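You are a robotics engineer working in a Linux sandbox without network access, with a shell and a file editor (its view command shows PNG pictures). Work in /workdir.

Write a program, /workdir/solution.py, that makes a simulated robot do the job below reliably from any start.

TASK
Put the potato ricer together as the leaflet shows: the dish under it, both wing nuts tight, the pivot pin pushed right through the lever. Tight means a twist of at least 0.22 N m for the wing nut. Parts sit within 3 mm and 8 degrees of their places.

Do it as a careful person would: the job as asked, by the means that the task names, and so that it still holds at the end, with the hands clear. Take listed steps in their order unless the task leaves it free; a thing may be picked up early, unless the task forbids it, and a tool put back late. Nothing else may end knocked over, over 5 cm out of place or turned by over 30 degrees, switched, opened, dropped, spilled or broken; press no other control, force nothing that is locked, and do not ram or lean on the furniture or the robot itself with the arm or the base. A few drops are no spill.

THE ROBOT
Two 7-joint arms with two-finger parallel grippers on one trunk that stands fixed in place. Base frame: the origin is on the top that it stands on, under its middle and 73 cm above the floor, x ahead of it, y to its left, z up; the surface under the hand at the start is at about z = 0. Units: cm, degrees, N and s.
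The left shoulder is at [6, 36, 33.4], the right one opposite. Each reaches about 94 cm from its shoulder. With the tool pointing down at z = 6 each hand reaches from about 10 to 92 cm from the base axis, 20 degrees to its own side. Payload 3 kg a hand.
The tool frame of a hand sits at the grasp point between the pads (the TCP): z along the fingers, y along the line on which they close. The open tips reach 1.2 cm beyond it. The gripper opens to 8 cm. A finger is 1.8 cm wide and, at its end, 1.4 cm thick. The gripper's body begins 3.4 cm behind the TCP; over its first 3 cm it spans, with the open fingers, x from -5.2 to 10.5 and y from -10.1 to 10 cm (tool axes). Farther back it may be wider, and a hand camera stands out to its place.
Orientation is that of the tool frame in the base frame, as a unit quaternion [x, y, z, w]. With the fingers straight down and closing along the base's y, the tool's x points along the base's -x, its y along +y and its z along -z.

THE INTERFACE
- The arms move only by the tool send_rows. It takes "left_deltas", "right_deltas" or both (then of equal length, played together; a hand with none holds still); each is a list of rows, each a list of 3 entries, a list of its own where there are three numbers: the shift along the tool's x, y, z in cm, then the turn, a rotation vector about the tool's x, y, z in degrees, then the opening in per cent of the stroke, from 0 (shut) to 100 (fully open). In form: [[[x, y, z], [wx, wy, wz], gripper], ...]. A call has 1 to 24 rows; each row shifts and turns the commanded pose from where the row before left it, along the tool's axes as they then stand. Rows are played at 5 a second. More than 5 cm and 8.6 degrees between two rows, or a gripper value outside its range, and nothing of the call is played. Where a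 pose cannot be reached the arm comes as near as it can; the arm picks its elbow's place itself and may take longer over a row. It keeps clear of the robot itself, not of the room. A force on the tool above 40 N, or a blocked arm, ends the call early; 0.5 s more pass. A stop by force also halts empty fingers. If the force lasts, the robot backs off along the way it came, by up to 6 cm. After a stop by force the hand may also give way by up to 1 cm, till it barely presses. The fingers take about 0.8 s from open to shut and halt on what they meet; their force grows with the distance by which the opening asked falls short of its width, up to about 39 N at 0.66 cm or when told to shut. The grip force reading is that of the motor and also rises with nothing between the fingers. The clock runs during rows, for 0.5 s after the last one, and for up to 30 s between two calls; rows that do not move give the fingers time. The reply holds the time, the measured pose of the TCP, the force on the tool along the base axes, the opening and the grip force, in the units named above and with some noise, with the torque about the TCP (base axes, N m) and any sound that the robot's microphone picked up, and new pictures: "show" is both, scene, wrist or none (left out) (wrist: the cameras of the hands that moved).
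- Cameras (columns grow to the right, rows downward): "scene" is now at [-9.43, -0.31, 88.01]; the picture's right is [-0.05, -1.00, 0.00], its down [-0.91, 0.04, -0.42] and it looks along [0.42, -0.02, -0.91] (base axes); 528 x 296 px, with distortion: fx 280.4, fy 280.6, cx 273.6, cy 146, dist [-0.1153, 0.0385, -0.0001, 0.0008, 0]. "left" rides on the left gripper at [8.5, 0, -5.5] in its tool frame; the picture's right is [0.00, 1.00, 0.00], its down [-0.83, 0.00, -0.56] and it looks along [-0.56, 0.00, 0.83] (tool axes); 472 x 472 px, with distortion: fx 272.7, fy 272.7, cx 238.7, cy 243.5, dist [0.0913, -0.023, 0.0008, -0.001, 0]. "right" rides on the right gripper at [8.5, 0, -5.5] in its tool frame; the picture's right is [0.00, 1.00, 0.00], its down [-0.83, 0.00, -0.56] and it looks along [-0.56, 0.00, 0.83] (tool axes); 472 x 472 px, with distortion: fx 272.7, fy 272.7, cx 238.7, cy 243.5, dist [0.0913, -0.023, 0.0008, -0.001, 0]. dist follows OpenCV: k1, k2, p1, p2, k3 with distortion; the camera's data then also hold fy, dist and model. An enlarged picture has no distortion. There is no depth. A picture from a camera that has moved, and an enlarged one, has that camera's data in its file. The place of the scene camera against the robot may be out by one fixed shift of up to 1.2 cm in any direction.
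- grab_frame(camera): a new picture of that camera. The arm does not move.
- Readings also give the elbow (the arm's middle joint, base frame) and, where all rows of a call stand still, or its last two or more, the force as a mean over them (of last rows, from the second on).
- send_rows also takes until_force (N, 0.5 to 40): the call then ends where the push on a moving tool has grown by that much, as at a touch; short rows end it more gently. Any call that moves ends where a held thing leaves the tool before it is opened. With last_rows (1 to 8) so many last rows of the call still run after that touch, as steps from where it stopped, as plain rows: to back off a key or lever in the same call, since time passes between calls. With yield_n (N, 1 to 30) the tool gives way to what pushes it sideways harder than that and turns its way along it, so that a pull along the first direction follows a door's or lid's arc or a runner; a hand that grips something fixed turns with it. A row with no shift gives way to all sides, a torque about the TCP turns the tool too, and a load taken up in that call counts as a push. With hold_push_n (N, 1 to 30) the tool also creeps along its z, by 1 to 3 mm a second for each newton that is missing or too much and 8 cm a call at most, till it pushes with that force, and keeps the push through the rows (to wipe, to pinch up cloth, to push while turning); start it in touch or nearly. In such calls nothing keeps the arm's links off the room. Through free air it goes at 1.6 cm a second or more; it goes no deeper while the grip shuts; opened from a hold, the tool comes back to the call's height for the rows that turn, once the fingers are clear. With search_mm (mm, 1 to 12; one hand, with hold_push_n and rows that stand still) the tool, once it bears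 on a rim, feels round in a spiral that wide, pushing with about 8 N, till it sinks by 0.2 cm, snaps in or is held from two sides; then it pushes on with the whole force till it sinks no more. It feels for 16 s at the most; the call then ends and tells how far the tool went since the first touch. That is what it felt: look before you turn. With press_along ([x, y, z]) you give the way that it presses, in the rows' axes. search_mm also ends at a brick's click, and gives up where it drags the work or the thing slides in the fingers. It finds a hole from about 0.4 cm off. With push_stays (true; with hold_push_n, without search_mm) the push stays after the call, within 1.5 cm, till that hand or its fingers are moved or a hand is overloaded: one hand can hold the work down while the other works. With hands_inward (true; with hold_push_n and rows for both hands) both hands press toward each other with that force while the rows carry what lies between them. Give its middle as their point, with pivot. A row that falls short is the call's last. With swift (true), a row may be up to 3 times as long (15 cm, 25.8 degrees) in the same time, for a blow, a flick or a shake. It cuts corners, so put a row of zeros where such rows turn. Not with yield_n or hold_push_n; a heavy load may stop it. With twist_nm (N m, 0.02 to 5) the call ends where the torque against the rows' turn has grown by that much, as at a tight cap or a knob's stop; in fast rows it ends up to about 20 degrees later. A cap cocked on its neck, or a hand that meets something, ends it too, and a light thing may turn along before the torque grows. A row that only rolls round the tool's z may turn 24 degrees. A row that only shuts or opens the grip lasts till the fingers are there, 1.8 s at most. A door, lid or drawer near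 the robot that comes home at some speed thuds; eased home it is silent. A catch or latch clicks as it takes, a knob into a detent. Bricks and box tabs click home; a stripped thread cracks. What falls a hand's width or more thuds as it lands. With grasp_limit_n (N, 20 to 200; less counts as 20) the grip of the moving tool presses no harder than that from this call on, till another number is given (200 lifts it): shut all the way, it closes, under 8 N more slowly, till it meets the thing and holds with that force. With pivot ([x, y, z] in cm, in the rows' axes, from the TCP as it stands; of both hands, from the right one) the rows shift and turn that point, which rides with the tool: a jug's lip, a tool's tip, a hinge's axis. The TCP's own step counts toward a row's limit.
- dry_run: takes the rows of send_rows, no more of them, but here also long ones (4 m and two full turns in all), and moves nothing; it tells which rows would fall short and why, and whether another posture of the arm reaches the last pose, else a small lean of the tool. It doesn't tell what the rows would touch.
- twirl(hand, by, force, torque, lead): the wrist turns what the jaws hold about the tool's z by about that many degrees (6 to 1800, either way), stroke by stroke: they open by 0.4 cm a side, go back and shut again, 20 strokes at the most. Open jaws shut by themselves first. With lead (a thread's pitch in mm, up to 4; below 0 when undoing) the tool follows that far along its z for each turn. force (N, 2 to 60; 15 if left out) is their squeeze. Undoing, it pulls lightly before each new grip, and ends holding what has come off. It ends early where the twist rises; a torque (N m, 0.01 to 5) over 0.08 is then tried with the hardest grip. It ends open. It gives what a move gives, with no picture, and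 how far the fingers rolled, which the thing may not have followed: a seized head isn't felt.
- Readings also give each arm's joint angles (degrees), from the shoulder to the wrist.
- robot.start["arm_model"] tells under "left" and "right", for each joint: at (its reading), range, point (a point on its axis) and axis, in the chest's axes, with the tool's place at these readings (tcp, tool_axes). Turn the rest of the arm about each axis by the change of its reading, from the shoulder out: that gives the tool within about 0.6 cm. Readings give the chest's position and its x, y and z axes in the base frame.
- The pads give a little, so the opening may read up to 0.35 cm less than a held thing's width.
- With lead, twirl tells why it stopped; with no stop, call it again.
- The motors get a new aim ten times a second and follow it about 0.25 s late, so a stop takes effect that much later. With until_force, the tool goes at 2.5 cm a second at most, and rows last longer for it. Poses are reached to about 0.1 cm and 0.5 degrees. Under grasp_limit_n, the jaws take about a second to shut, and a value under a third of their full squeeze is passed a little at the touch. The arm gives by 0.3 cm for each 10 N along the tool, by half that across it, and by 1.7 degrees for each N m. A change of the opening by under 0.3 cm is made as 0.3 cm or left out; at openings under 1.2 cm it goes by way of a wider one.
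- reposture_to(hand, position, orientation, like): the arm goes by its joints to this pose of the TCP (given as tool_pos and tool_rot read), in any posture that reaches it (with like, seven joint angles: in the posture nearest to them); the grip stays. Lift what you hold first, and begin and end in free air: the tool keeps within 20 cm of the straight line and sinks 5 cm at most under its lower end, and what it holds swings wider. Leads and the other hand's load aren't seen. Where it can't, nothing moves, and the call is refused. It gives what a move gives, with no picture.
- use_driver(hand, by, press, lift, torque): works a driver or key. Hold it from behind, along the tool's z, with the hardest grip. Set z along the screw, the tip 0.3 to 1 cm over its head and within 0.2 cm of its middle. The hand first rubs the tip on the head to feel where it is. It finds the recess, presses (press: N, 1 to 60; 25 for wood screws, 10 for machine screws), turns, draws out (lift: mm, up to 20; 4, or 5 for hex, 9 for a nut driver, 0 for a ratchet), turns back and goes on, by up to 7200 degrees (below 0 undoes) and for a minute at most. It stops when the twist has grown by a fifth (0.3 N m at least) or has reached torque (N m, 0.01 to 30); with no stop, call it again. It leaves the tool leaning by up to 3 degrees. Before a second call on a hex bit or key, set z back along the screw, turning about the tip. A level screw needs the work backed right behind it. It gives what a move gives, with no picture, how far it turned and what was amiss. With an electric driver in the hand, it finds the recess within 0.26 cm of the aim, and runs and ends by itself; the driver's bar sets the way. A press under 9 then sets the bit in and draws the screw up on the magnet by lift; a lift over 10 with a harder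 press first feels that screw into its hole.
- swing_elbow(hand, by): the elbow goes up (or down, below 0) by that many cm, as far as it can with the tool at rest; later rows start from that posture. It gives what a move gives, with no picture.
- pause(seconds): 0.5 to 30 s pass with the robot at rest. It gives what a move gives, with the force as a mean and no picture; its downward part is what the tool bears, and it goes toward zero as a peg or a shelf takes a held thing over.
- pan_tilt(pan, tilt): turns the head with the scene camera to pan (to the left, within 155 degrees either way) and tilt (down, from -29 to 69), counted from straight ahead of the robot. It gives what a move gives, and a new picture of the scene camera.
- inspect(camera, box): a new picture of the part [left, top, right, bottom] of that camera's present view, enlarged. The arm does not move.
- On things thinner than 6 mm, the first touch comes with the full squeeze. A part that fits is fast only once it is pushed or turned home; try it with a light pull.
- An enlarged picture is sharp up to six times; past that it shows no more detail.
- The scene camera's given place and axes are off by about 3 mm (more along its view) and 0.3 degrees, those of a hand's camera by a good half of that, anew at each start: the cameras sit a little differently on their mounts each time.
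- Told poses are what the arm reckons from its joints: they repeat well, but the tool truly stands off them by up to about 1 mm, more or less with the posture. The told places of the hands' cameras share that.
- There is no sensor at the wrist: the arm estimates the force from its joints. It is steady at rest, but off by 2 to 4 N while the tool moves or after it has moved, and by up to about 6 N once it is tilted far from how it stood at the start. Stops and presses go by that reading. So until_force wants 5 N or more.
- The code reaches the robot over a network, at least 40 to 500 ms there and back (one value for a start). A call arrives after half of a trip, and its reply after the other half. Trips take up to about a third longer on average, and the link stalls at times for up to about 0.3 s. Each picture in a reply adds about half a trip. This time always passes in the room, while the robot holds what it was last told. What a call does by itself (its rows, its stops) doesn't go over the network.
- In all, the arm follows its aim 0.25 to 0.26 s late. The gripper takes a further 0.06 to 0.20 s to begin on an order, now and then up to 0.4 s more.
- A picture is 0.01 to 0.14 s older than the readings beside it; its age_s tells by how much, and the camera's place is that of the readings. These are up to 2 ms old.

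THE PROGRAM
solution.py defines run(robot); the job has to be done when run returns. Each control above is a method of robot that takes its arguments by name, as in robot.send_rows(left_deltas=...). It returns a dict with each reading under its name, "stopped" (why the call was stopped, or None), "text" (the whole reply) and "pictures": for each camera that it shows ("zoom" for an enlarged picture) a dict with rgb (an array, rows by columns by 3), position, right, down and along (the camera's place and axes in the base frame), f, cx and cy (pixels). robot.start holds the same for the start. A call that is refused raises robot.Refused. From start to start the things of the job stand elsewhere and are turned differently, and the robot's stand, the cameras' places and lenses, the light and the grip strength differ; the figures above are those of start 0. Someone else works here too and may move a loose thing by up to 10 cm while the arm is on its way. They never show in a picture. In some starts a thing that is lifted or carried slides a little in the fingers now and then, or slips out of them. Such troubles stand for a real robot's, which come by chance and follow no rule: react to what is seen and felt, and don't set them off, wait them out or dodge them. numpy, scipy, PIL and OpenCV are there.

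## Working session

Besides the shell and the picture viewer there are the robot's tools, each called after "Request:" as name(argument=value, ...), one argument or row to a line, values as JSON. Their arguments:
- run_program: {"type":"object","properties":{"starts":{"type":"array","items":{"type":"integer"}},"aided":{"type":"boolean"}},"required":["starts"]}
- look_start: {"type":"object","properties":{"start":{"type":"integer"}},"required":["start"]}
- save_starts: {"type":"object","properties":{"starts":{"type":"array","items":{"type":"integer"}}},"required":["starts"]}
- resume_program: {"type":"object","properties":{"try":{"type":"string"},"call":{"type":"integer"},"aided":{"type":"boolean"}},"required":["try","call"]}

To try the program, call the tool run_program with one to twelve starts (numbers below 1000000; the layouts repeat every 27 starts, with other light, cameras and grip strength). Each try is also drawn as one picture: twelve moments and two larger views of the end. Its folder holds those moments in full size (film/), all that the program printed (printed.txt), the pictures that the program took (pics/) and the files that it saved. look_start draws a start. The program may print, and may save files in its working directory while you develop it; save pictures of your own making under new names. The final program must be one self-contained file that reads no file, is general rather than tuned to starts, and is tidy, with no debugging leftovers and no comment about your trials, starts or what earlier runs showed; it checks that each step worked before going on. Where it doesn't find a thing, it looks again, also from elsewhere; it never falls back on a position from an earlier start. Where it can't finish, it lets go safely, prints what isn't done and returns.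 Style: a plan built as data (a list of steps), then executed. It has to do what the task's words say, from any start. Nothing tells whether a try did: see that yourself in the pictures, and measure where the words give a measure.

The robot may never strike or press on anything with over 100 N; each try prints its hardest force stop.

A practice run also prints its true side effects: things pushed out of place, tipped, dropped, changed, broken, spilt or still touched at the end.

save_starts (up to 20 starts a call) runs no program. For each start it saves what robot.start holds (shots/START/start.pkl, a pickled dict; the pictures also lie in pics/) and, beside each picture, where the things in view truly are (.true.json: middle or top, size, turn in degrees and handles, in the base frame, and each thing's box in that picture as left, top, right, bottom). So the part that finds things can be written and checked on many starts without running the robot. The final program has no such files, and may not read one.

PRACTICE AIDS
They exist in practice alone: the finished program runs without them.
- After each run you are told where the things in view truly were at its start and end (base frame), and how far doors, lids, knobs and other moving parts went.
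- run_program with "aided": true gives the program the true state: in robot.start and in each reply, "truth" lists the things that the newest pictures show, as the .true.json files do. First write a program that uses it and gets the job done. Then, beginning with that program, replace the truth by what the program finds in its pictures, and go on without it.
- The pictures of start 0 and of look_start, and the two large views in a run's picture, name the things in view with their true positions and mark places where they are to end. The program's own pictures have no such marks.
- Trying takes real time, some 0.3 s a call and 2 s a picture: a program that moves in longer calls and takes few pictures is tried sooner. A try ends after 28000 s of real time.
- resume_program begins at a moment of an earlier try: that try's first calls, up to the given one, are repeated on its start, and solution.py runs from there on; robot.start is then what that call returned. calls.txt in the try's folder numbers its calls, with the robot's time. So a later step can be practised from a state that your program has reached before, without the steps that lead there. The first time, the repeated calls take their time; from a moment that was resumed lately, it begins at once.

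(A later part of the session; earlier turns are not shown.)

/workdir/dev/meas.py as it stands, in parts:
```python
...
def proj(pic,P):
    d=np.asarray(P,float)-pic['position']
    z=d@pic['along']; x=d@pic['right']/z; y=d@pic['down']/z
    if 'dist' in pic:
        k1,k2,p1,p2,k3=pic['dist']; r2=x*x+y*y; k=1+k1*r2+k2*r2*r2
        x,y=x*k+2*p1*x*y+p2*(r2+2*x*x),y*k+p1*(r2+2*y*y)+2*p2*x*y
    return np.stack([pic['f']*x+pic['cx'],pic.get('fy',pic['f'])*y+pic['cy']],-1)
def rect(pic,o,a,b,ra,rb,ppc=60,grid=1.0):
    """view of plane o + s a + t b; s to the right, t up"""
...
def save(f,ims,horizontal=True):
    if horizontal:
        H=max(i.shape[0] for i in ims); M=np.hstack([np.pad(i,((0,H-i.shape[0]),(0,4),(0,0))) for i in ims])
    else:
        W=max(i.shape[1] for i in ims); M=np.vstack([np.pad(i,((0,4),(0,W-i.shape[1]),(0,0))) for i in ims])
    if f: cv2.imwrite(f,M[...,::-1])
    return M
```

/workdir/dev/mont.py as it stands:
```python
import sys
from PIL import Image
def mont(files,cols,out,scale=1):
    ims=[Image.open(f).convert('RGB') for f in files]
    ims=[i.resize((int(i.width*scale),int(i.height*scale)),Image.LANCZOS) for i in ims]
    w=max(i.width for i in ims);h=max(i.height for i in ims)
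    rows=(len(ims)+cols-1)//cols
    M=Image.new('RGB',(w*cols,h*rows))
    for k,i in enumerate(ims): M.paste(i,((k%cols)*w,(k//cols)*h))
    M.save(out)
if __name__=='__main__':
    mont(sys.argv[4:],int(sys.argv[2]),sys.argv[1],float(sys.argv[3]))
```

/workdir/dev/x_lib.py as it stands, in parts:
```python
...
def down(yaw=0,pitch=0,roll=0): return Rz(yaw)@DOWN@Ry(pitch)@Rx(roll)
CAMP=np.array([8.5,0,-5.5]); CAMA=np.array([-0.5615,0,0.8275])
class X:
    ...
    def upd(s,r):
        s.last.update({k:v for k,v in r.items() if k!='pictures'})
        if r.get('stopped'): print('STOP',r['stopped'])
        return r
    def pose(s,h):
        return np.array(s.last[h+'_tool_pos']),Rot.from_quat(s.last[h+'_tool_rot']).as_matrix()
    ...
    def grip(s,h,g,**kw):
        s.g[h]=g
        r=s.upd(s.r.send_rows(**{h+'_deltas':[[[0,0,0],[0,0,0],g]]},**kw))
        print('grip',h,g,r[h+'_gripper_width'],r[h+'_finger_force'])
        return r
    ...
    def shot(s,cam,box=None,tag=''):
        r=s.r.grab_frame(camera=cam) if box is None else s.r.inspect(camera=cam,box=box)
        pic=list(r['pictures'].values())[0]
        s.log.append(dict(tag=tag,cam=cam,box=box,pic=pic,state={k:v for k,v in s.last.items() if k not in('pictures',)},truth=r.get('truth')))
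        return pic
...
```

View /workdir/tmp/m1.png

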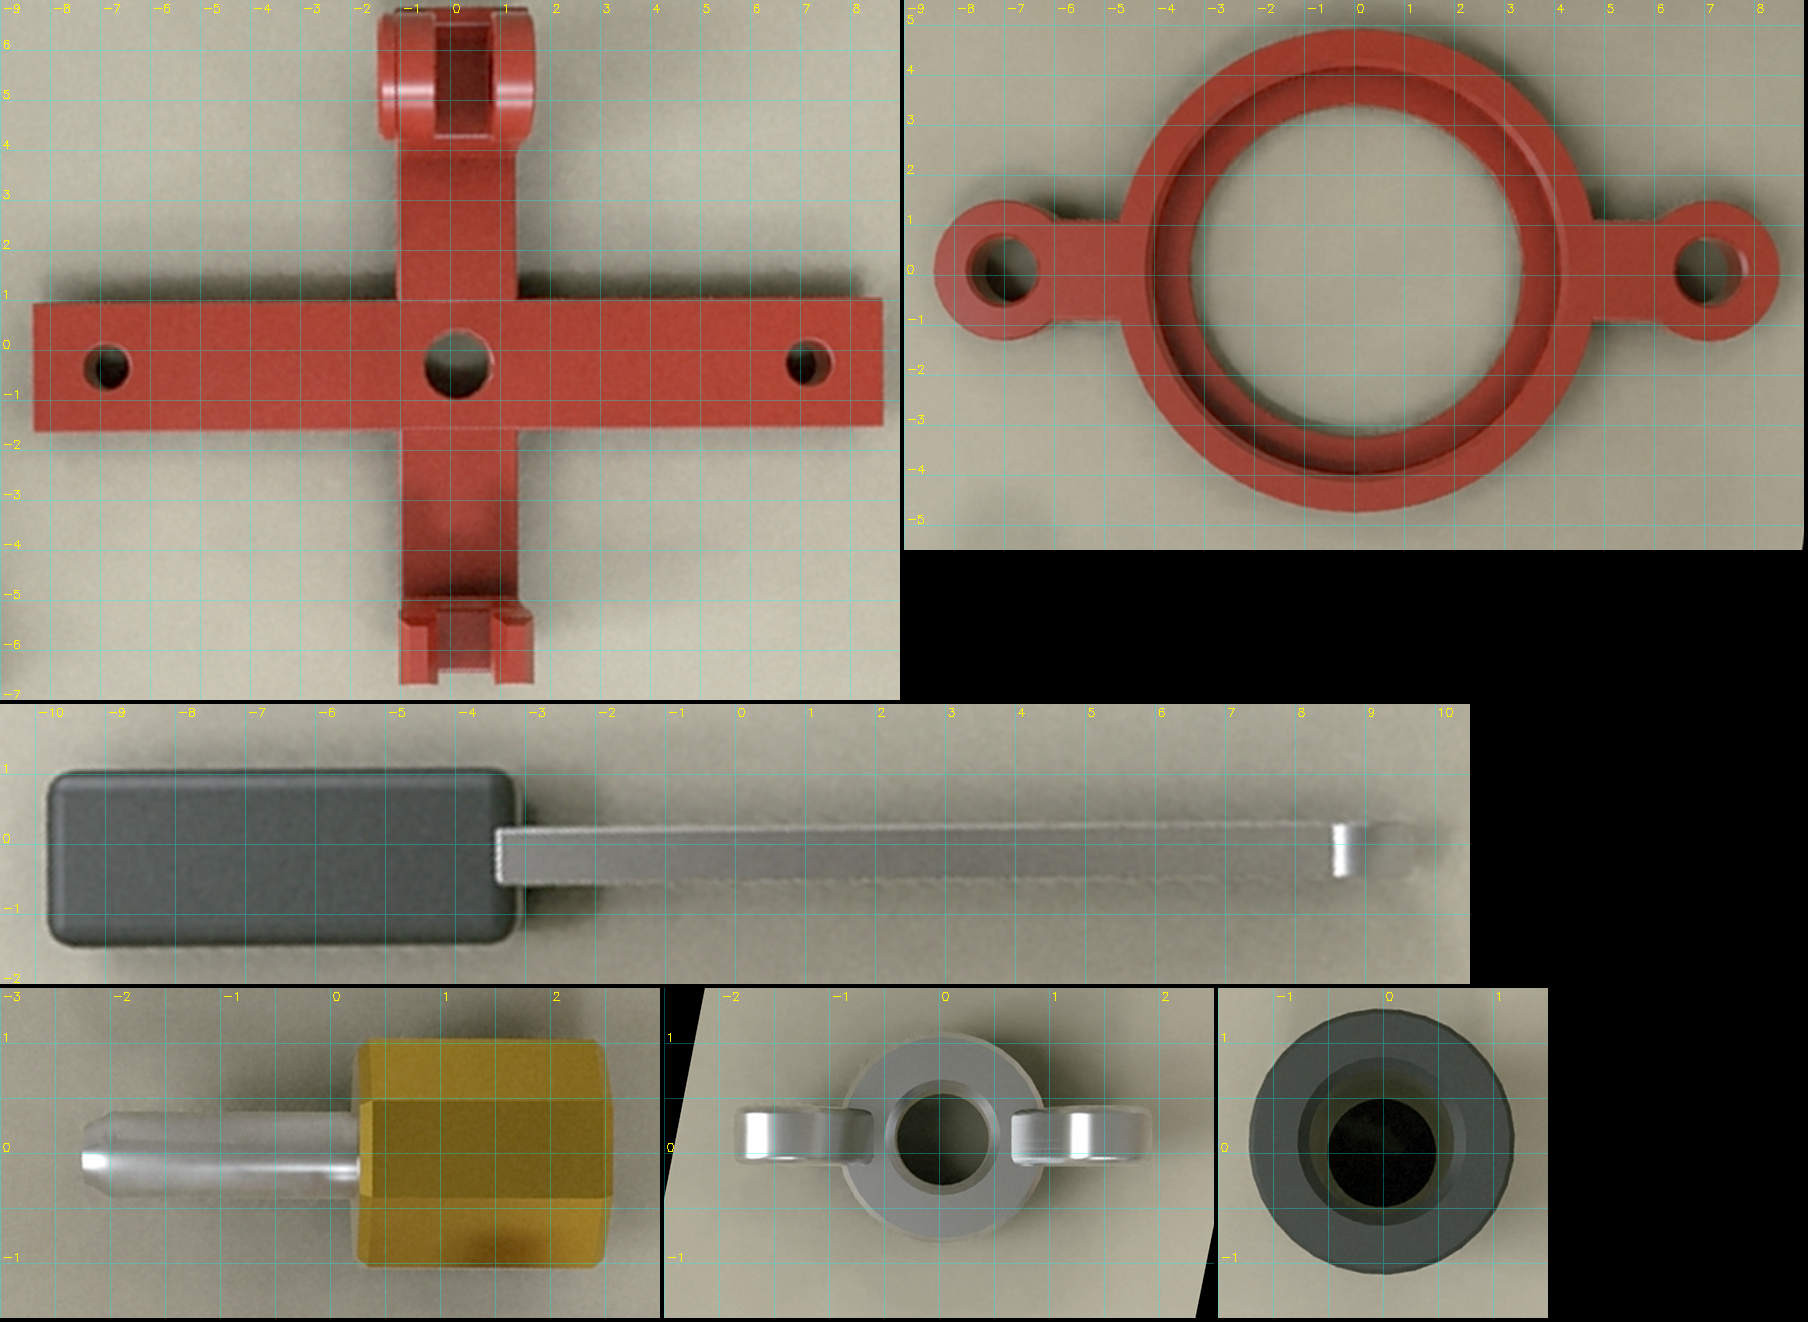

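```bash
cd /workdir; cat > dev/kin0.py <<'E'
import numpy as np
from scipy.spatial.transform import Rotation as Rot
LO=np.array([-164,-99,-164,6,-164,-33,-209.]);HI=np.array([164,99,164,174,164,179,119.])
def rz(a):
    a=np.radians(a);c,s=np.cos(a),np.sin(a);R=np.zeros(np.shape(a)+(3,3));R[...,0,0]=c;R[...,1,1]=c;R[...,0,1]=-s;R[...,1,0]=s;R[...,2,2]=1;return R
def ry(a):
    a=np.radians(a);c,s=np.cos(a),np.sin(a);R=np.zeros(np.shape(a)+(3,3));R[...,0,0]=c;R[...,2,2]=c;R[...,0,2]=s;R[...,2,0]=-s;R[...,1,1]=1;return R
S=np.array([6,-36,33.4]);UP=np.array([8.25,0,31.6]);FO=np.array([-8.25,0,38.4]);WR=np.array([-8.8,0,20.7]);M=np.diag([1,-1,1.])
def fk(q,h):
    q=np.asarray(q,float)
    R3=rz(q[...,0])@ry(q[...,1])@rz(q[...,2]);E=S+R3@UP;R4=R3@ry(q[...,3]);W=E+R4@FO
    R6=R4@rz(q[...,4])@ry(q[...,5]);p=W+R6@WR;R=R6@rz(q[...,6])
    if h=='left': return p@M,M@R@M,E@M,W@M
    return p,R,E,W
def ik(p,R,h,q7=np.arange(-208,119,3.)):
    if h=='left': p=M@p;R=M@R@M
    R6=R@rz(-q7);W=p-R6@WR;d=S-W;L2=(d*d).sum(-1)
    a,b=np.linalg.norm(UP),np.linalg.norm(FO)
    c=(L2-a*a-b*b)/(2*a*b); ok=np.abs(c)<1
    q4=np.degrees(np.arccos(np.clip(c,-1,1))+np.arctan2(UP[0],UP[2])-np.arctan2(FO[0],FO[2]))
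    A=-(FO+UP@ry(q4))
    D=np.einsum('nij,ni->nj',R6,d)
    s5=-D[:,1]/A[:,0]; ok&=np.abs(s5)<=1; s5=np.clip(s5,-1,1)
    out=[]
    for sg in(1,-1):
        c5=sg*np.sqrt(1-s5*s5);q5=np.degrees(np.arctan2(s5,c5))
        q6=np.degrees(np.arctan2(A[:,0]*c5,A[:,2])-np.arctan2(D[:,0],D[:,2]));q6=(q6+90)%360-90
        R3=R6@ry(-q6)@rz(-q5)@ry(-q4)
        for t in(1,-1):
            q2=t*np.degrees(np.arccos(np.clip(R3[:,2,2],-1,1)))
            q1=np.degrees(np.arctan2(t*R3[:,1,2],t*R3[:,0,2]));q3=np.degrees(np.arctan2(t*R3[:,2,1],-t*R3[:,2,0]))
            out.append(np.stack([q1,q2,q3,q4,q5,q6,q7],-1)[ok])
    Q=np.concatenate(out)
    return Q[((Q>LO)&(Q<HI)).all(1)]
def margin(Q): return np.minimum(Q-LO,HI-Q).min(-1)
E
python3 - <<'E'
import sys; sys.path.insert(0,'dev')
from kin0 import *
import pickle,time
for s in (0,1,15):
  d=pickle.load(open(f'shots/{s}/start.pkl','rb'))
  for h in('left','right'):
    q=d['arm_model'][h]['at'];p,R,E,W=fk(q,h)
    print((p-d[h+'_tool_pos']).round(2),np.degrees((Rot.from_matrix(R).inv()*Rot.from_quat(d[h+'_tool_rot'])).magnitude()).round(2),(E-d[h+'_elbow']).round(2),end=' ')
    t=time.time();Q=ik(p,R,h);t=time.time()-t
    print(len(Q),np.abs(fk(Q,h)[0]-p).max(),np.abs(Q-q).max(1).min(),t)
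DOWN=np.diag([-1.,1,-1])
print('best margin, vertical tool, by radius & height; (elbow above 25)')
for z in (1.2,6,12,18,24,30,36):
    row=[]
    for r in (12,14,16,18,20,22,24,26,28,30,34,40,60,68,70,72,74,76,78,80,82):
        Q=ik(np.array([6+r,-36,z]),DOWN,'right')
        if len(Q): Q=Q[fk(Q,'right')[2][:,2]>25]
        row.append('%d:%2.0f'%(r,margin(Q).max()) if len(Q) else '%d:--'%r)
    print(z,' '.join(row))
for r in (18,22,26):
  for z in(1.2,18):
    Q=ik(np.array([6+r,-36,z]),DOWN,'right')
    if len(Q): print(r,z,Q[np.argsort(-margin(Q))[:3]].round(0).tolist(),fk(Q[np.argmax(margin(Q))],'right')[2].round(0))
E
```

```text
[ 0.01 -0.01 -0.  ] 0.03 [0.05 0.05 0.02] 54 3.8191672047105385e-14 2.1624639402915813 0.00045490264892578125
[-0.01 -0.01  0.  ] 0.06 [ 0.03 -0.03  0.04] 70 3.907985046680551e-14 1.5166263521606078 0.00029468536376953125
[-0.    0.    0.01] 0.07 [-0.03  0.01  0.02] 60 7.460698725481052e-14 1.6977534045568703 0.0002880096435546875
[ 0.   -0.01  0.  ] 0.05 [-0.03  0.    0.  ] 70 3.552713678800501e-14 3.239717563439079 0.00026106834411621094
[-0.03  0.    0.01] 0.04 [ 0.03 -0.03  0.05] 58 3.907985046680551e-14 2.430758418975671 0.0002644062042236328
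[-0.01  0.01 -0.01] 0.01 [ 0.01  0.02 -0.01] 36 4.973799150320701e-14 0.19275241259769427 0.00022673606872558594
best margin, vertical tool, by radius & height; (elbow above 25)
1.2 12: 3 14: 6 16: 8 18:11 20:14 22:17 24:20 26:23 28:22 30:19 34:21 40:30 60:59 68:49 70:46 72:43 74:39 76:34 78:28 80:-- 82:--
6 12: 0 14: 3 16: 6 18: 9 20:12 22:15 24:18 26:16 28:14 30:13 34:17 40:27 60:60 68:55 70:52 72:48 74:45 76:40 78:34 80:25 82:--
12 12:-- 14: 2 16: 5 18: 8 20: 9 22: 9 24: 8 26: 7 28: 6 30: 8 34:14 40:25 60:60 68:61 70:58 72:55 74:51 76:46 78:40 80:32 82:--
18 12:-- 14:-- 16:-- 18:-- 20:-- 22:-- 24:-- 26: 1 28: 5 30: 8 34:15 40:25 60:61 68:67 70:63 72:60 74:55 76:51 78:45 80:35 82:--
24 12:-- 14:-- 16:-- 18:-- 20:-- 22:-- 24: 2 26: 5 28: 8 30:11 34:18 40:27 60:63 68:71 70:67 72:63 74:59 76:54 78:47 80:-- 82:--
30 12:-- 14:-- 16:-- 18: 1 20: 3 22: 6 24: 8 26:11 28:14 30:16 34:22 40:31 60:66 68:74 70:70 72:66 74:61 76:51 78:36 80:-- 82:--
36 12: 4 14: 6 16: 7 18: 9 20:11 22:13 24:15 26:18 28:20 30:23 34:28 40:36 60:71 68:76 70:70 72:62 74:52 76:38 78:-- 80:-- 82:--
18 1.2 [[16.0, 19.0, -3.0, 162.0, 153.0, 2.0, -139.0], [18.0, 19.0, -3.0, 163.0, 151.0, 2.0, -136.0], [20.0, 19.0, -4.0, 163.0, 149.0, 3.0, -133.0]] [ 24. -31.  61.]
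22 1.2 [[8.0, 21.0, 4.0, 157.0, 145.0, -3.0, -133.0], [9.0, 21.0, 4.0, 157.0, 143.0, -2.0, -130.0], [7.0, 21.0, 4.0, 156.0, 148.0, -3.0, -136.0]] [ 25. -33.  60.]
26 1.2 [[-1.0, 24.0, 13.0, 151.0, 140.0, -8.0, -130.0], [-1.0, 24.0, 13.0, 151.0, 137.0, -8.0, -127.0], [-1.0, 24.0, 14.0, 152.0, 135.0, -8.0, -124.0]] [ 26. -35.  59.]
26 18 [[-123.0, 91.0, 104.0, 173.0, -76.0, 92.0, 50.0], [57.0, -91.0, -76.0, 173.0, -76.0, 92.0, 50.0], [-56.0, -86.0, 75.0, 173.0, 74.0, 88.0, -49.0]] [ -4. -67.  35.]
```

```bash
cd /workdir; python3 - <<'E'
import sys; sys.path.insert(0,'dev')
from meas import *
ims=[]
for s in (0,7,20,22,11,16):
    d=pickle.load(open(f'shots/{s}/start.pkl','rb')); pic=d['pictures']['scene']
    ppc=3.0
    ys=np.arange(100,-100,-1/ppc); xs=np.arange(100,-20,-1/ppc)
    P=np.stack(list(np.meshgrid(xs,ys,indexing='ij'))+[np.zeros((len(xs),len(ys)))],-1)
    uv=proj(pic,P).astype(np.float32); im=cv2.remap(pic['rgb'],uv[...,0],uv[...,1],cv2.INTER_CUBIC)
    for g in range(-100,101,20):
        cv2.line(im,(int((100-g)*ppc),0),(int((100-g)*ppc),999),(0,255,255),1); cv2.putText(im,str(g),(int((100-g)*ppc),10),0,.35,(255,255,0))
        cv2.line(im,(0,int((100-g)*ppc)),(999,int((100-g)*ppc)),(0,255,255),1); cv2.putText(im,str(g),(0,int((100-g)*ppc)),0,.35,(255,255,0))
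    ims.append(im)
save('tmp/m1.png',[save(None,ims[:2]),save(None,ims[2:4]),save(None,ims[4:])],False)
E
```

```text
(no output)
```

View /workdir/tmp/m1.png

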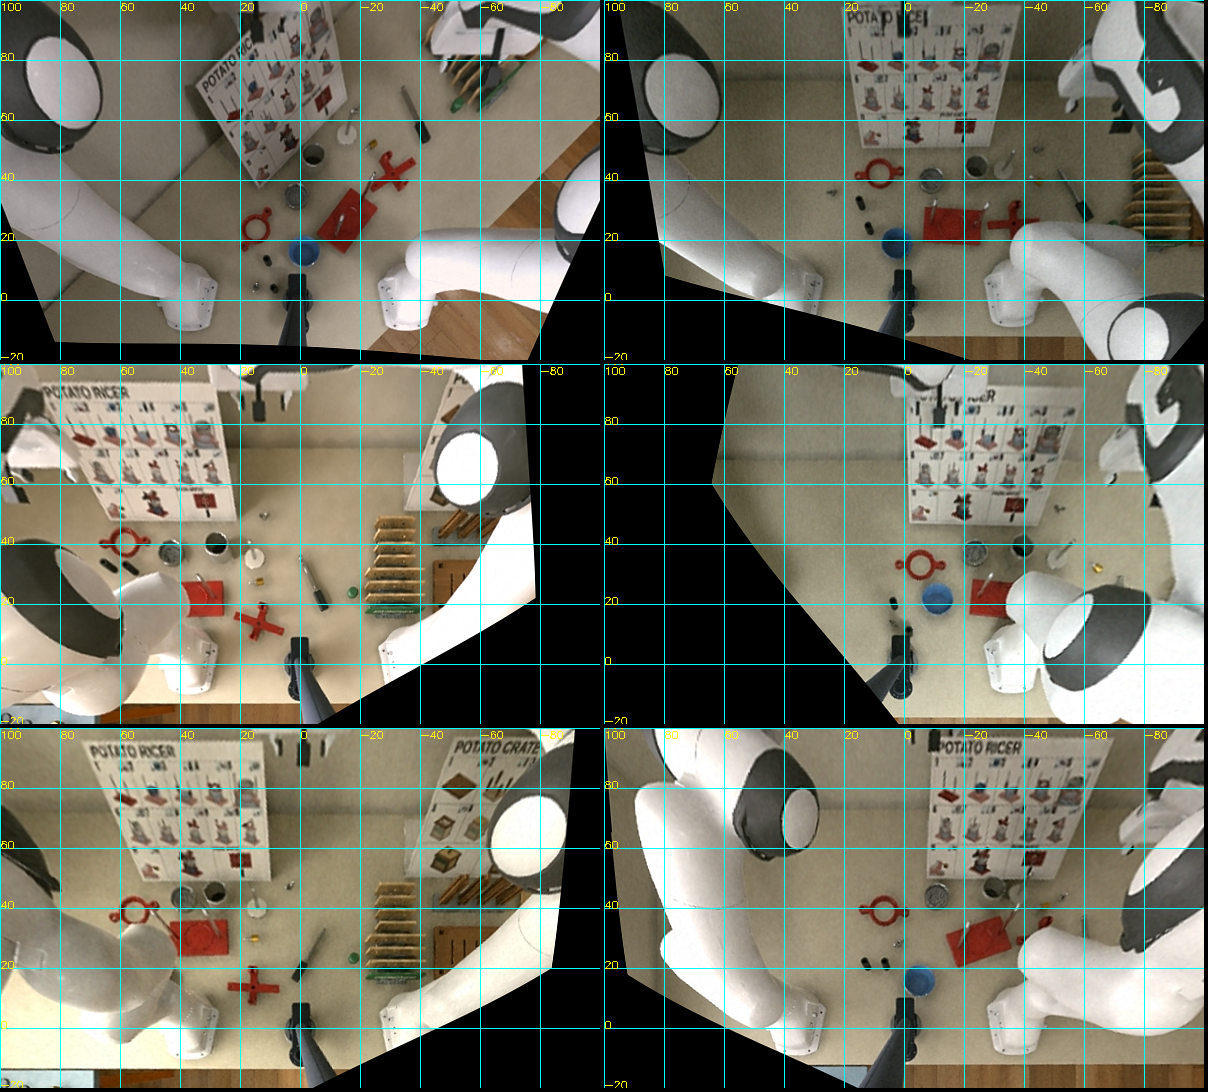

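```bash
cd /workdir; cat > dev/x_more.py <<'E'
def best(p,R,h,near=None):
    Q=ik(np.array(p,float),R,h)
    if not len(Q): print('NO IK',p); return None
    E=fk(Q,h)[2]
    c=-np.minimum(margin(Q),30)+np.maximum(0,58-E[:,2])+.1*np.abs(Q[:,0])+.1*np.abs(Q[:,2])
    if near is not None: c=c+.1*np.abs(Q-near).max(1)
    return Q[np.argmin(c)]
def rep(x,h,p,R):
    q=best(p,R,h,np.array(x.last[h+'_joint angles']))
    t=x.last['time']
    try: r=x.upd(x.r.reposture_to(hand=h,position=list(map(float,p)),orientation=Rot.from_matrix(R).as_quat().tolist(),like=q.tolist()))
    except x.r.Refused as e: print('REFUSED',e); return
    p1,R1=x.pose(h)
    print('rep',h,np.round(p,1),'err',(p1-p).round(2),round(np.degrees(Rot.from_matrix(R.T@R1).magnitude()),2),q.round(0).tolist(),x.last[h+'_joint angles'],'dt',round(x.last['time']-t,1))
    return r
def camto(x,h,cam,target,up):
    a=np.array(target,float)-cam;a/=np.linalg.norm(a)
    d=-np.array(up,float);d-=a*(a@d);d/=np.linalg.norm(d);r=np.cross(d,a)
    C=np.array([[0,1,0],[-CAMA[2],0,CAMA[0]],CAMA]).T
    R=np.array([r,d,a]).T@C.T
    return rep(x,h,np.array(cam)-R@CAMP,R)
E
cat > dev/e3.py <<'E'
def run(robot):
    x=X(robot)
    r=rep(x,'right',[38,-22,36],down(0)); print(r['text'])
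    camto(x,'left',np.array([36,8,43.]),[36,-22,43],[0,0,-1])
    x.shot('left',[100,100,372,372],'hand')
    rep(x,'right',[38,-22,36],down(90)); x.shot('left',[100,100,372,372],'hand')
    rep(x,'right',[38,-22,36],down(-90)); x.shot('left',[100,100,372,372],'hand')
    x.grip('right',0); x.shot('left',[186,130,286,230],'hand')
    x.grip('right',50); x.shot('left',[186,130,286,230],'hand')
    rep(x,'right',[38,-22,40],down(0,0,-80)); x.shot('left',[100,100,372,372],'hand')
    rep(x,'right',[45,-36,36],down(0))
    camto(x,'left',np.array([30,8,30.]),[0,0,12],[0,0,-1]); x.shot('left',None,'post')
    h='right'
    p,R=x.pose(h); print(p)
    for d in ([.03,0,0],)*5+([-.03,0,0],)*5+([0,.05,0],)*4+([0,0,0],)*2:
        r=x.upd(robot.send_rows(right_deltas=[[d,[0,0,0],50]])); p1,R1=x.pose(h)
        print(d,(p1-p).round(2),Rot.from_matrix(R1@R.T).as_rotvec(degrees=True).round(2),r['right_wrist_force'],r['right_moment'],r['time'])
    for d in ([3,0,0],[0,0,0],[-3,0,0],[0,0,0],[0,3,0],[0,-3,0],[0,0,3],[0,0,-3],[0,0,0]):
        r=x.upd(robot.send_rows(right_deltas=[[d,[0,0,0],50]])); p1,R1=x.pose(h)
        print(d,(p1-p).round(2),Rot.from_matrix(R1@R.T).as_rotvec(degrees=True).round(2),r['right_wrist_force'],r['right_moment'],r['time'])
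    print(r['text']); print(r['right_tool_pos'],r['right_tool_rot'])
    print(robot.dry_run(right_deltas=[[[30,0,0],[0,0,0],50]]))
    print(robot.dry_run(right_deltas=[[[3,0,0],[0,0,0],50]]))
    x.save()
E
cat dev/kin0.py dev/x_lib.py dev/x_more.py dev/e3.py > solution.py
```

```text
(no output)
```

Request:
run_program(
  starts=[7],
)

```text
start 7: the program ran to its end; ended at 48 s after 43 calls; force stops 0; side effects: none; picture: runs/007_start7/film.png
truly, at the start (base frame, cm): ricer stand middle [23.7, -15.9, 9.2], turned -93.0 degrees; mash dish middle [17.0, 2.1, 2.2], turned -79.0 degrees; spacer tube middle [22.1, 11.1, 2.8], turned -106.0 degrees; spacer tube middle [30.3, 13.9, 2.8], turned -76.0 degrees; ricer cradle middle [41.2, 8.2, 0.5], turned -83.0 degrees; ricing sieve middle [38.6, -9.0, 1.0], turned -99.0 degrees; ricer barrel middle [40.4, -22.7, 3.0], turned -99.0 degrees; ricer plunger middle [42.1, -32.5, 5.5], turned -102.0 degrees; ricer bridge middle [24.9, -36.2, 2.4], turned -87.0 degrees; ricer lever middle [34.3, -55.9, 0.9], turned -58.0 degrees; pivot pin middle [39.1, -43.2, 1.0], turned -121.0 degrees; wing nut middle [34.8, 23.7, 1.0], turned -79.0 degrees; wing nut middle [49.2, -44.1, 1.0], turned -97.0 degrees; ricer leaflet middle [59.6, -6.9, 13.3], turned -89.0 degrees; green lid knob middle [23.5, -67.5, 1.7], turned -180.0 degrees
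truly, at the end (base frame, cm): ricer stand middle [23.7, -15.9, 9.2], turned -93.0 degrees; mash dish middle [17.0, 2.1, 2.2], turned -79.0 degrees; spacer tube middle [22.1, 11.1, 2.8], turned -106.0 degrees; spacer tube middle [30.3, 13.9, 2.8], turned -76.0 degrees; ricer cradle middle [41.2, 8.2, 0.5], turned -83.0 degrees; ricing sieve middle [38.6, -9.0, 1.0], turned -99.0 degrees; ricer barrel middle [40.4, -22.7, 3.0], turned -99.0 degrees; ricer plunger middle [42.1, -32.5, 5.5], turned -102.0 degrees; ricer bridge middle [24.9, -36.2, 2.4], turned -87.0 degrees; ricer lever middle [34.3, -55.9, 0.9], turned -58.0 degrees; pivot pin middle [39.1, -43.2, 1.0], turned -121.0 degrees; wing nut middle [49.2, -44.1, 1.0], turned -97.0 degrees; ricer leaflet middle [59.6, -6.9, 13.3], turned -89.0 degrees
, -0.02] 39.1
[0, 0, 0] [ 0.07  0.2  -0.05] [0. 0. 0.] [-2.6, -0.4, -0.5] [0.12, -0.29, -0.04] 39.9
[3, 0, 0] [-2.93  0.25 -0.04] [-0.   -0.34 -0.  ] [0.1, 1.2, 1.0] [-0.06, 0.06, 0.03] 40.7
[0, 0, 0] [-2.96  0.21 -0.04] [-0.   -0.23 -0.  ] [-0.3, 0.9, 1.1] [0.06, 0.01, 0.0] 41.5
[-3, 0, 0] [ 0.03  0.25 -0.05] [-0.   -0.11 -0.  ] [-1.3, 1.1, 0.8] [-0.03, -0.24, 0.09] 42.4
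[0, 0, 0] [ 0.05  0.25 -0.05] [-0.   -0.23 -0.  ] [-1.6, 0.8, 0.6] [-0.02, -0.25, 0.1] 43.2
[0, 3, 0] [ 0.02  3.26 -0.07] [-0.11 -0.23  0.  ] [-1.8, -1.7, 1.2] [0.14, -0.28, 0.03] 44.0
[0, -3, 0] [ 0.02  0.19 -0.05] [ 0.11 -0.23  0.11] [-1.7, 1.0, 0.5] [-0.01, -0.13, 0.07] 44.9
[0, 0, 3] [ 0.    0.23 -2.97] [-0.11 -0.34  0.  ] [-1.3, 1.4, 0.9] [-0.08, -0.05, 0.06] 45.7
[0, 0, -3] [-0.01  0.2   0.05] [-0.   -0.34 -0.  ] [-1.3, 0.5, 1.0] [-0.07, -0.09, 0.05] 46.5
[0, 0, 0] [0.   0.2  0.02] [-0.   -0.23 -0.  ] [-1.3, 0.4, 1.2] [-0.06, -0.08, 0.06] 47.3
time: 47.3
left_tool_pos: [20.29, 5.41, 28.72]
left_tool_rot: [0.967, 0.127, -0.22, 0.031]
left_wrist_force: [-0.3, -0.6, -0.7]
left_mean force: [-0.29, -0.61, -0.61]
left_moment: [-0.02, -0.14, 0.08]
left_gripper_width: 8.0
left_finger_force: 0.1
left_joint angles: [2.7, -41.6, 45.5, 151.5, 48.2, 84.5, -144.6]
left_elbow: [-10.89, 30.92, 60.91]
right_tool_pos: [44.97, -35.83, 36.03]
right_tool_rot: [0.001, 1.0, 0.0, -0.001]
right_wrist_force: [-1.3, 0.4, 1.2]
right_mean force: [-1.33, 0.47, 1.2]
right_moment: [-0.06, -0.08, 0.06]
right_gripper_width: 4.0
right_finger_force: 0.1
right_joint angles: [-3.1, -29.2, 3.1, 143.5, 1.6, 65.8, -1.0]
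right_elbow: [-2.2, -35.11, 65.0]
right joints allow a turn about the tool's z of: [160.0, -260.0]
chest position: [0.01, 0.0, 33.4]
chest axes: [[1.0, 0.0, 0.0], [0.0, 1.0, 0.0], [0.0, 0.0, 1.0]]
head pan, tilt: [-16.6, 63.1]
[44.97, -35.83, 36.03] [0.001, 1.0, 0.0, -0.001]
{'stopped': None, 'text': 'right hand would fall short: row 1 (row 1: joint 2 at its end (1 is at the shoulder); short by 1.1 cm and 0.0 degrees; no clear posture reaches the last pose from here; it does with the tool turned by [-11.0, 11.0, 0.0] degrees about the base axes)', 'right hand would fall short': 'row 1 (row 1: joint 2 at its end (1 is at the shoulder); short by 1.1 cm and 0.0 degrees; no clear posture reaches the last pose from here; it does with the tool turned by [-11.0, 11.0, 0.0] degrees about the base axes)', 'pictures': {}}
{'stopped': None, 'text': 'every row is in reach', 'every row is in reach': '', 'pictures': {}}
```

```bash
cd /workdir; P=runs/007_start7; grep -v '^left_\|^right_\|^chest' $P/printed.txt | head -32;  python3 dev/mont.py tmp/m1.png 4 0.95 $(ls $P/pics/*zoom.png) $(ls $P/pics/*left.png | tail -1)
```

```text
rep right [ 38 -22  36] err [-0.02 -0.05  0.02] 0.26 [5.0, -39.0, 16.0, 149.0, 11.0, 69.0, 14.0] [5.8, -38.7, 15.6, 149.2, 10.2, 68.8, 14.5] dt 2.1
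time: 2.1
head pan, tilt: [-16.6, 63.1]
rep left [36.  -1.3 46.9] err [-0.03 -0.02 -0.05] 0.23 [16.0, -34.0, 21.0, 142.0, 74.0, 55.0, -91.0] [17.8, -34.0, 19.7, 142.5, 72.9, 54.3, -90.9] dt 3.8
rep right [ 38 -22  36] err [-0.04 -0.09  0.02] 0.26 [22.0, -37.0, 1.0, 149.0, 1.0, 68.0, -67.0] [23.6, -37.5, -0.1, 149.6, 0.0, 67.7, -66.5] dt 2.9
rep right [ 38 -22  36] err [ 0.   -0.06  0.03] 0.2 [-16.0, -45.0, 33.0, 148.0, 24.0, 73.0, 92.0] [-16.6, -45.4, 33.9, 148.1, 24.3, 73.5, 91.5] dt 4.7
grip right 0 0.0 28.3
grip right 50 4.0 0.1
rep right [ 38 -22  40] err [0.01 0.03 0.01] 0.12 [-12.0, -33.0, -0.0, 159.0, 75.0, 94.0, -37.0] [-10.7, -33.4, -1.3, 158.8, 74.3, 93.4, -36.7] dt 4.7
rep right [ 45 -36  36] err [-0.01 -0.04 -0.02] 0.38 [-2.0, -29.0, 2.0, 143.0, 1.0, 66.0, -1.0] [-3.5, -29.0, 3.1, 143.3, 1.6, 66.0, -1.3] dt 2.8
rep left [20.3  5.4 28.7] err [-0.    0.03 -0.03] 0.37 [2.0, -42.0, 46.0, 151.0, 49.0, 85.0, -145.0] [2.7, -41.6, 45.6, 151.5, 48.2, 84.5, -144.8] dt 2.1
[ 44.97 -36.03  36.01]
[0.03, 0, 0] [0. 0. 0.] [0. 0. 0.] [-1.9, -0.1, -1.1] [0.04, -0.18, 0.02] 27.4
[0.03, 0, 0] [0. 0. 0.] [0. 0. 0.] [-1.9, 0.0, -1.1] [0.03, -0.16, 0.01] 28.3
[0.03, 0, 0] [-0.1   0.04 -0.01] [-0.   -0.11 -0.  ] [-1.6, 0.2, -0.7] [0.05, -0.17, 0.0] 29.1
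[0.03, 0, 0] [-0.1   0.03 -0.02] [0. 0. 0.] [-1.6, 0.2, -0.8] [0.04, -0.17, 0.0] 29.9
[0.03, 0, 0] [-0.1   0.03 -0.01] [0. 0. 0.] [-1.6, 0.2, -0.8] [0.03, -0.19, -0.02] 30.8
[-0.03, 0, 0] [-0.1   0.03 -0.01] [0. 0. 0.] [-1.6, 0.2, -0.7] [0.04, -0.19, -0.01] 31.6
[-0.03, 0, 0] [-0.1   0.03 -0.01] [0. 0. 0.] [-1.6, 0.2, -0.7] [0.04, -0.19, -0.02] 32.5
[-0.03, 0, 0] [-0.1   0.03 -0.01] [0. 0. 0.] [-1.7, 0.3, -0.8] [0.03, -0.17, 0.0] 33.3
[-0.03, 0, 0] [ 0.   -0.01 -0.04] [0. 0. 0.] [-2.0, 0.4, -0.1] [-0.01, -0.26, 0.0] 34.1
[-0.03, 0, 0] [ 0.   -0.01 -0.03] [0. 0. 0.] [-2.0, 0.5, -0.1] [-0.03, -0.25, -0.01] 34.9
[0, 0.05, 0] [ 0.05  0.12 -0.01] [0. 0. 0.] [-2.3, 0.1, -0.2] [0.05, -0.24, -0.03] 35.7
[0, 0.05, 0] [ 0.05  0.11 -0.01] [0. 0. 0.] [-2.3, 0.0, -0.2] [0.05, -0.26, -0.03] 36.6
[0, 0.05, 0] [ 0.07  0.21 -0.05] [0. 0. 0.] [-2.6, -0.4, -0.5] [0.1, -0.3, -0.02] 37.4
[0, 0.05, 0] [ 0.07  0.2  -0.05] [0. 0. 0.] [-2.6, -0.4, -0.6] [0.1, -0.28, -0.02] 38.2
[0, 0, 0] [ 0.07  0.2  -0.05] [0. 0. 0.] [-2.5, -0.4, -0.6] [0.09, -0.3, -0.02] 39.1
[0, 0, 0] [ 0.07  0.2  -0.05] [0. 0. 0.] [-2.6, -0.4, -0.5] [0.12, -0.29, -0.04] 39.9
[3, 0, 0] [-2.93  0.25 -0.04] [-0.   -0.34 -0.  ] [0.1, 1.2, 1.0] [-0.06, 0.06, 0.03] 40.7
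[0, 0, 0] [-2.96  0.21 -0.04] [-0.   -0.23 -0.  ] [-0.3, 0.9, 1.1] [0.06, 0.01, 0.0] 41.5
[-3, 0, 0] [ 0.03  0.25 -0.05] [-0.   -0.11 -0.  ] [-1.3, 1.1, 0.8] [-0.03, -0.24, 0.09] 42.4
[0, 0, 0] [ 0.05  0.25 -0.05] [-0.   -0.23 -0.  ] [-1.6, 0.8, 0.6] [-0.02, -0.25, 0.1] 43.2
```

View /workdir/tmp/m1.png

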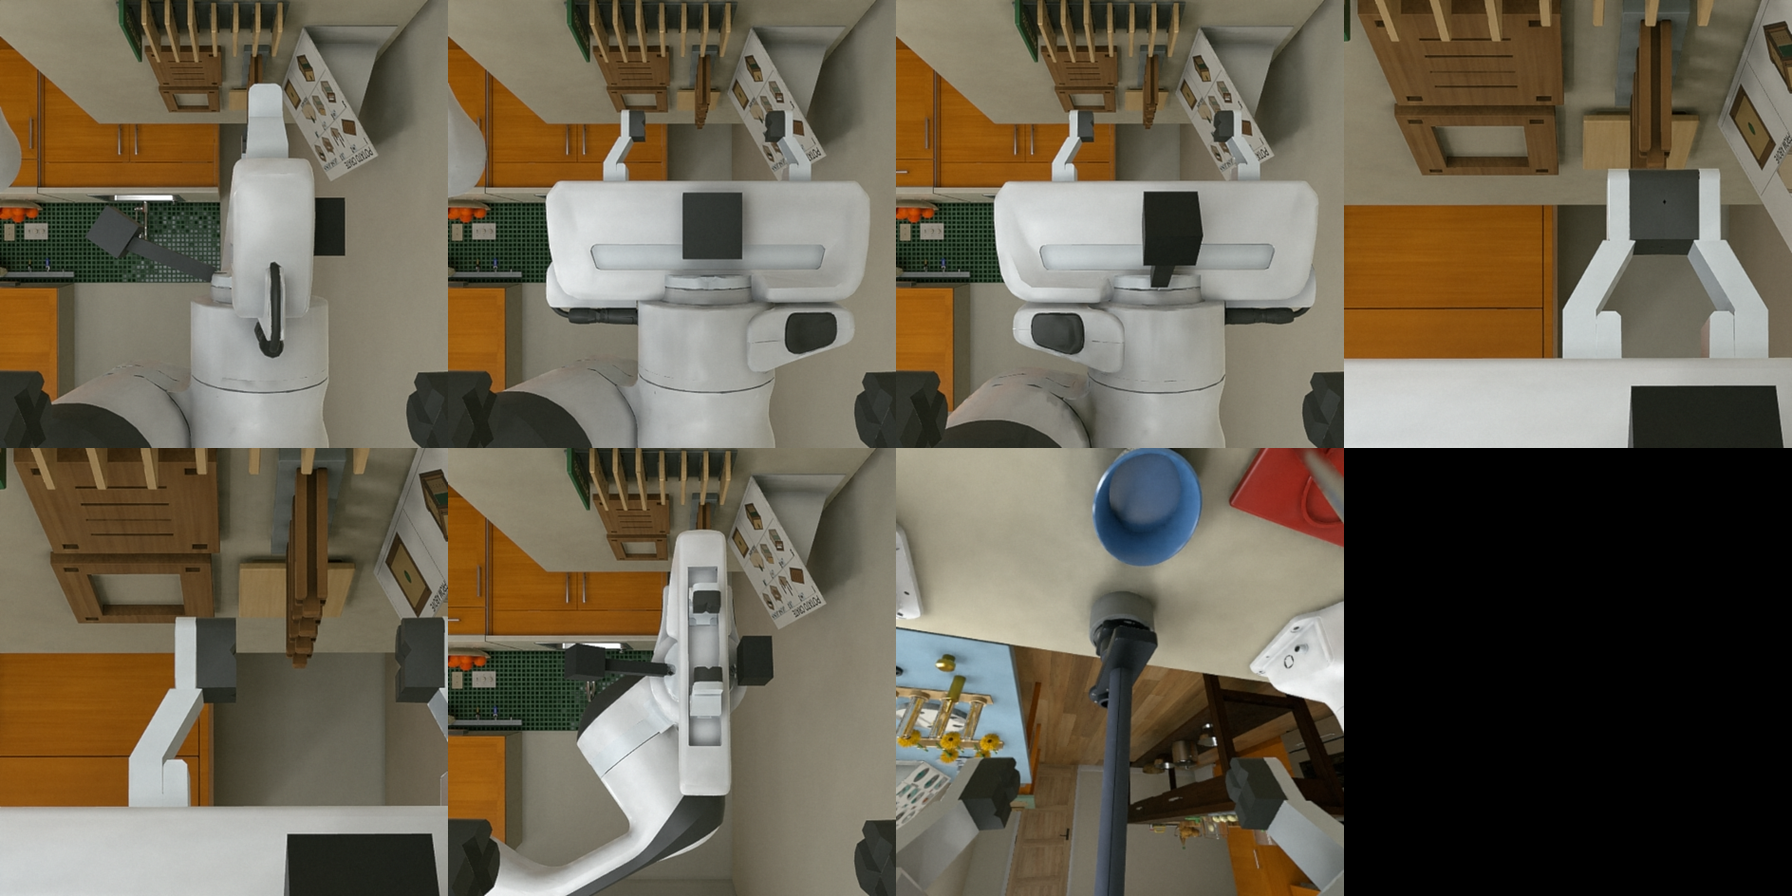

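```bash
cd /workdir; python3 - <<'E'
import sys; sys.path.insert(0,'dev')
from meas import *
from scipy.spatial.transform import Rotation as Rot
A=pickle.load(open('runs/007_start7/log.pkl','rb'))
def tool(l): return np.array(l['state']['right_tool_pos']),Rot.from_quat(l['state']['right_tool_rot']).as_matrix()
p,R=tool(A[0]); i1=rect(A[0]['pic'],p,R[:,0],-R[:,2],(-7,13),(-2,18),30)
p,R=tool(A[1]); i2=rect(A[1]['pic'],p,R[:,1],-R[:,2],(-12,12),(-2,18),30)
p,R=tool(A[3]); i3=rect(A[3]['pic'],p,R[:,1],-R[:,2],(-3.5,3.5),(-2,4),70,.5)
p,R=tool(A[5]); i4=rect(A[5]['pic'],p-5.5*R[:,2],R[:,0],R[:,1],(-7,12),(-5,5),30)
pic=A[6]['pic']; a=np.cross([0,0,1],pic['position']); a/=np.linalg.norm(a)
i5=rect(pic,[0,0,0],a,[0,0,1],(-10,10),(-2,28),14,2)
save('tmp/m1.png',[save(None,[i1,i2]),save(None,[i3,i4,i5])],False)
E
```

```text
(no output)
```

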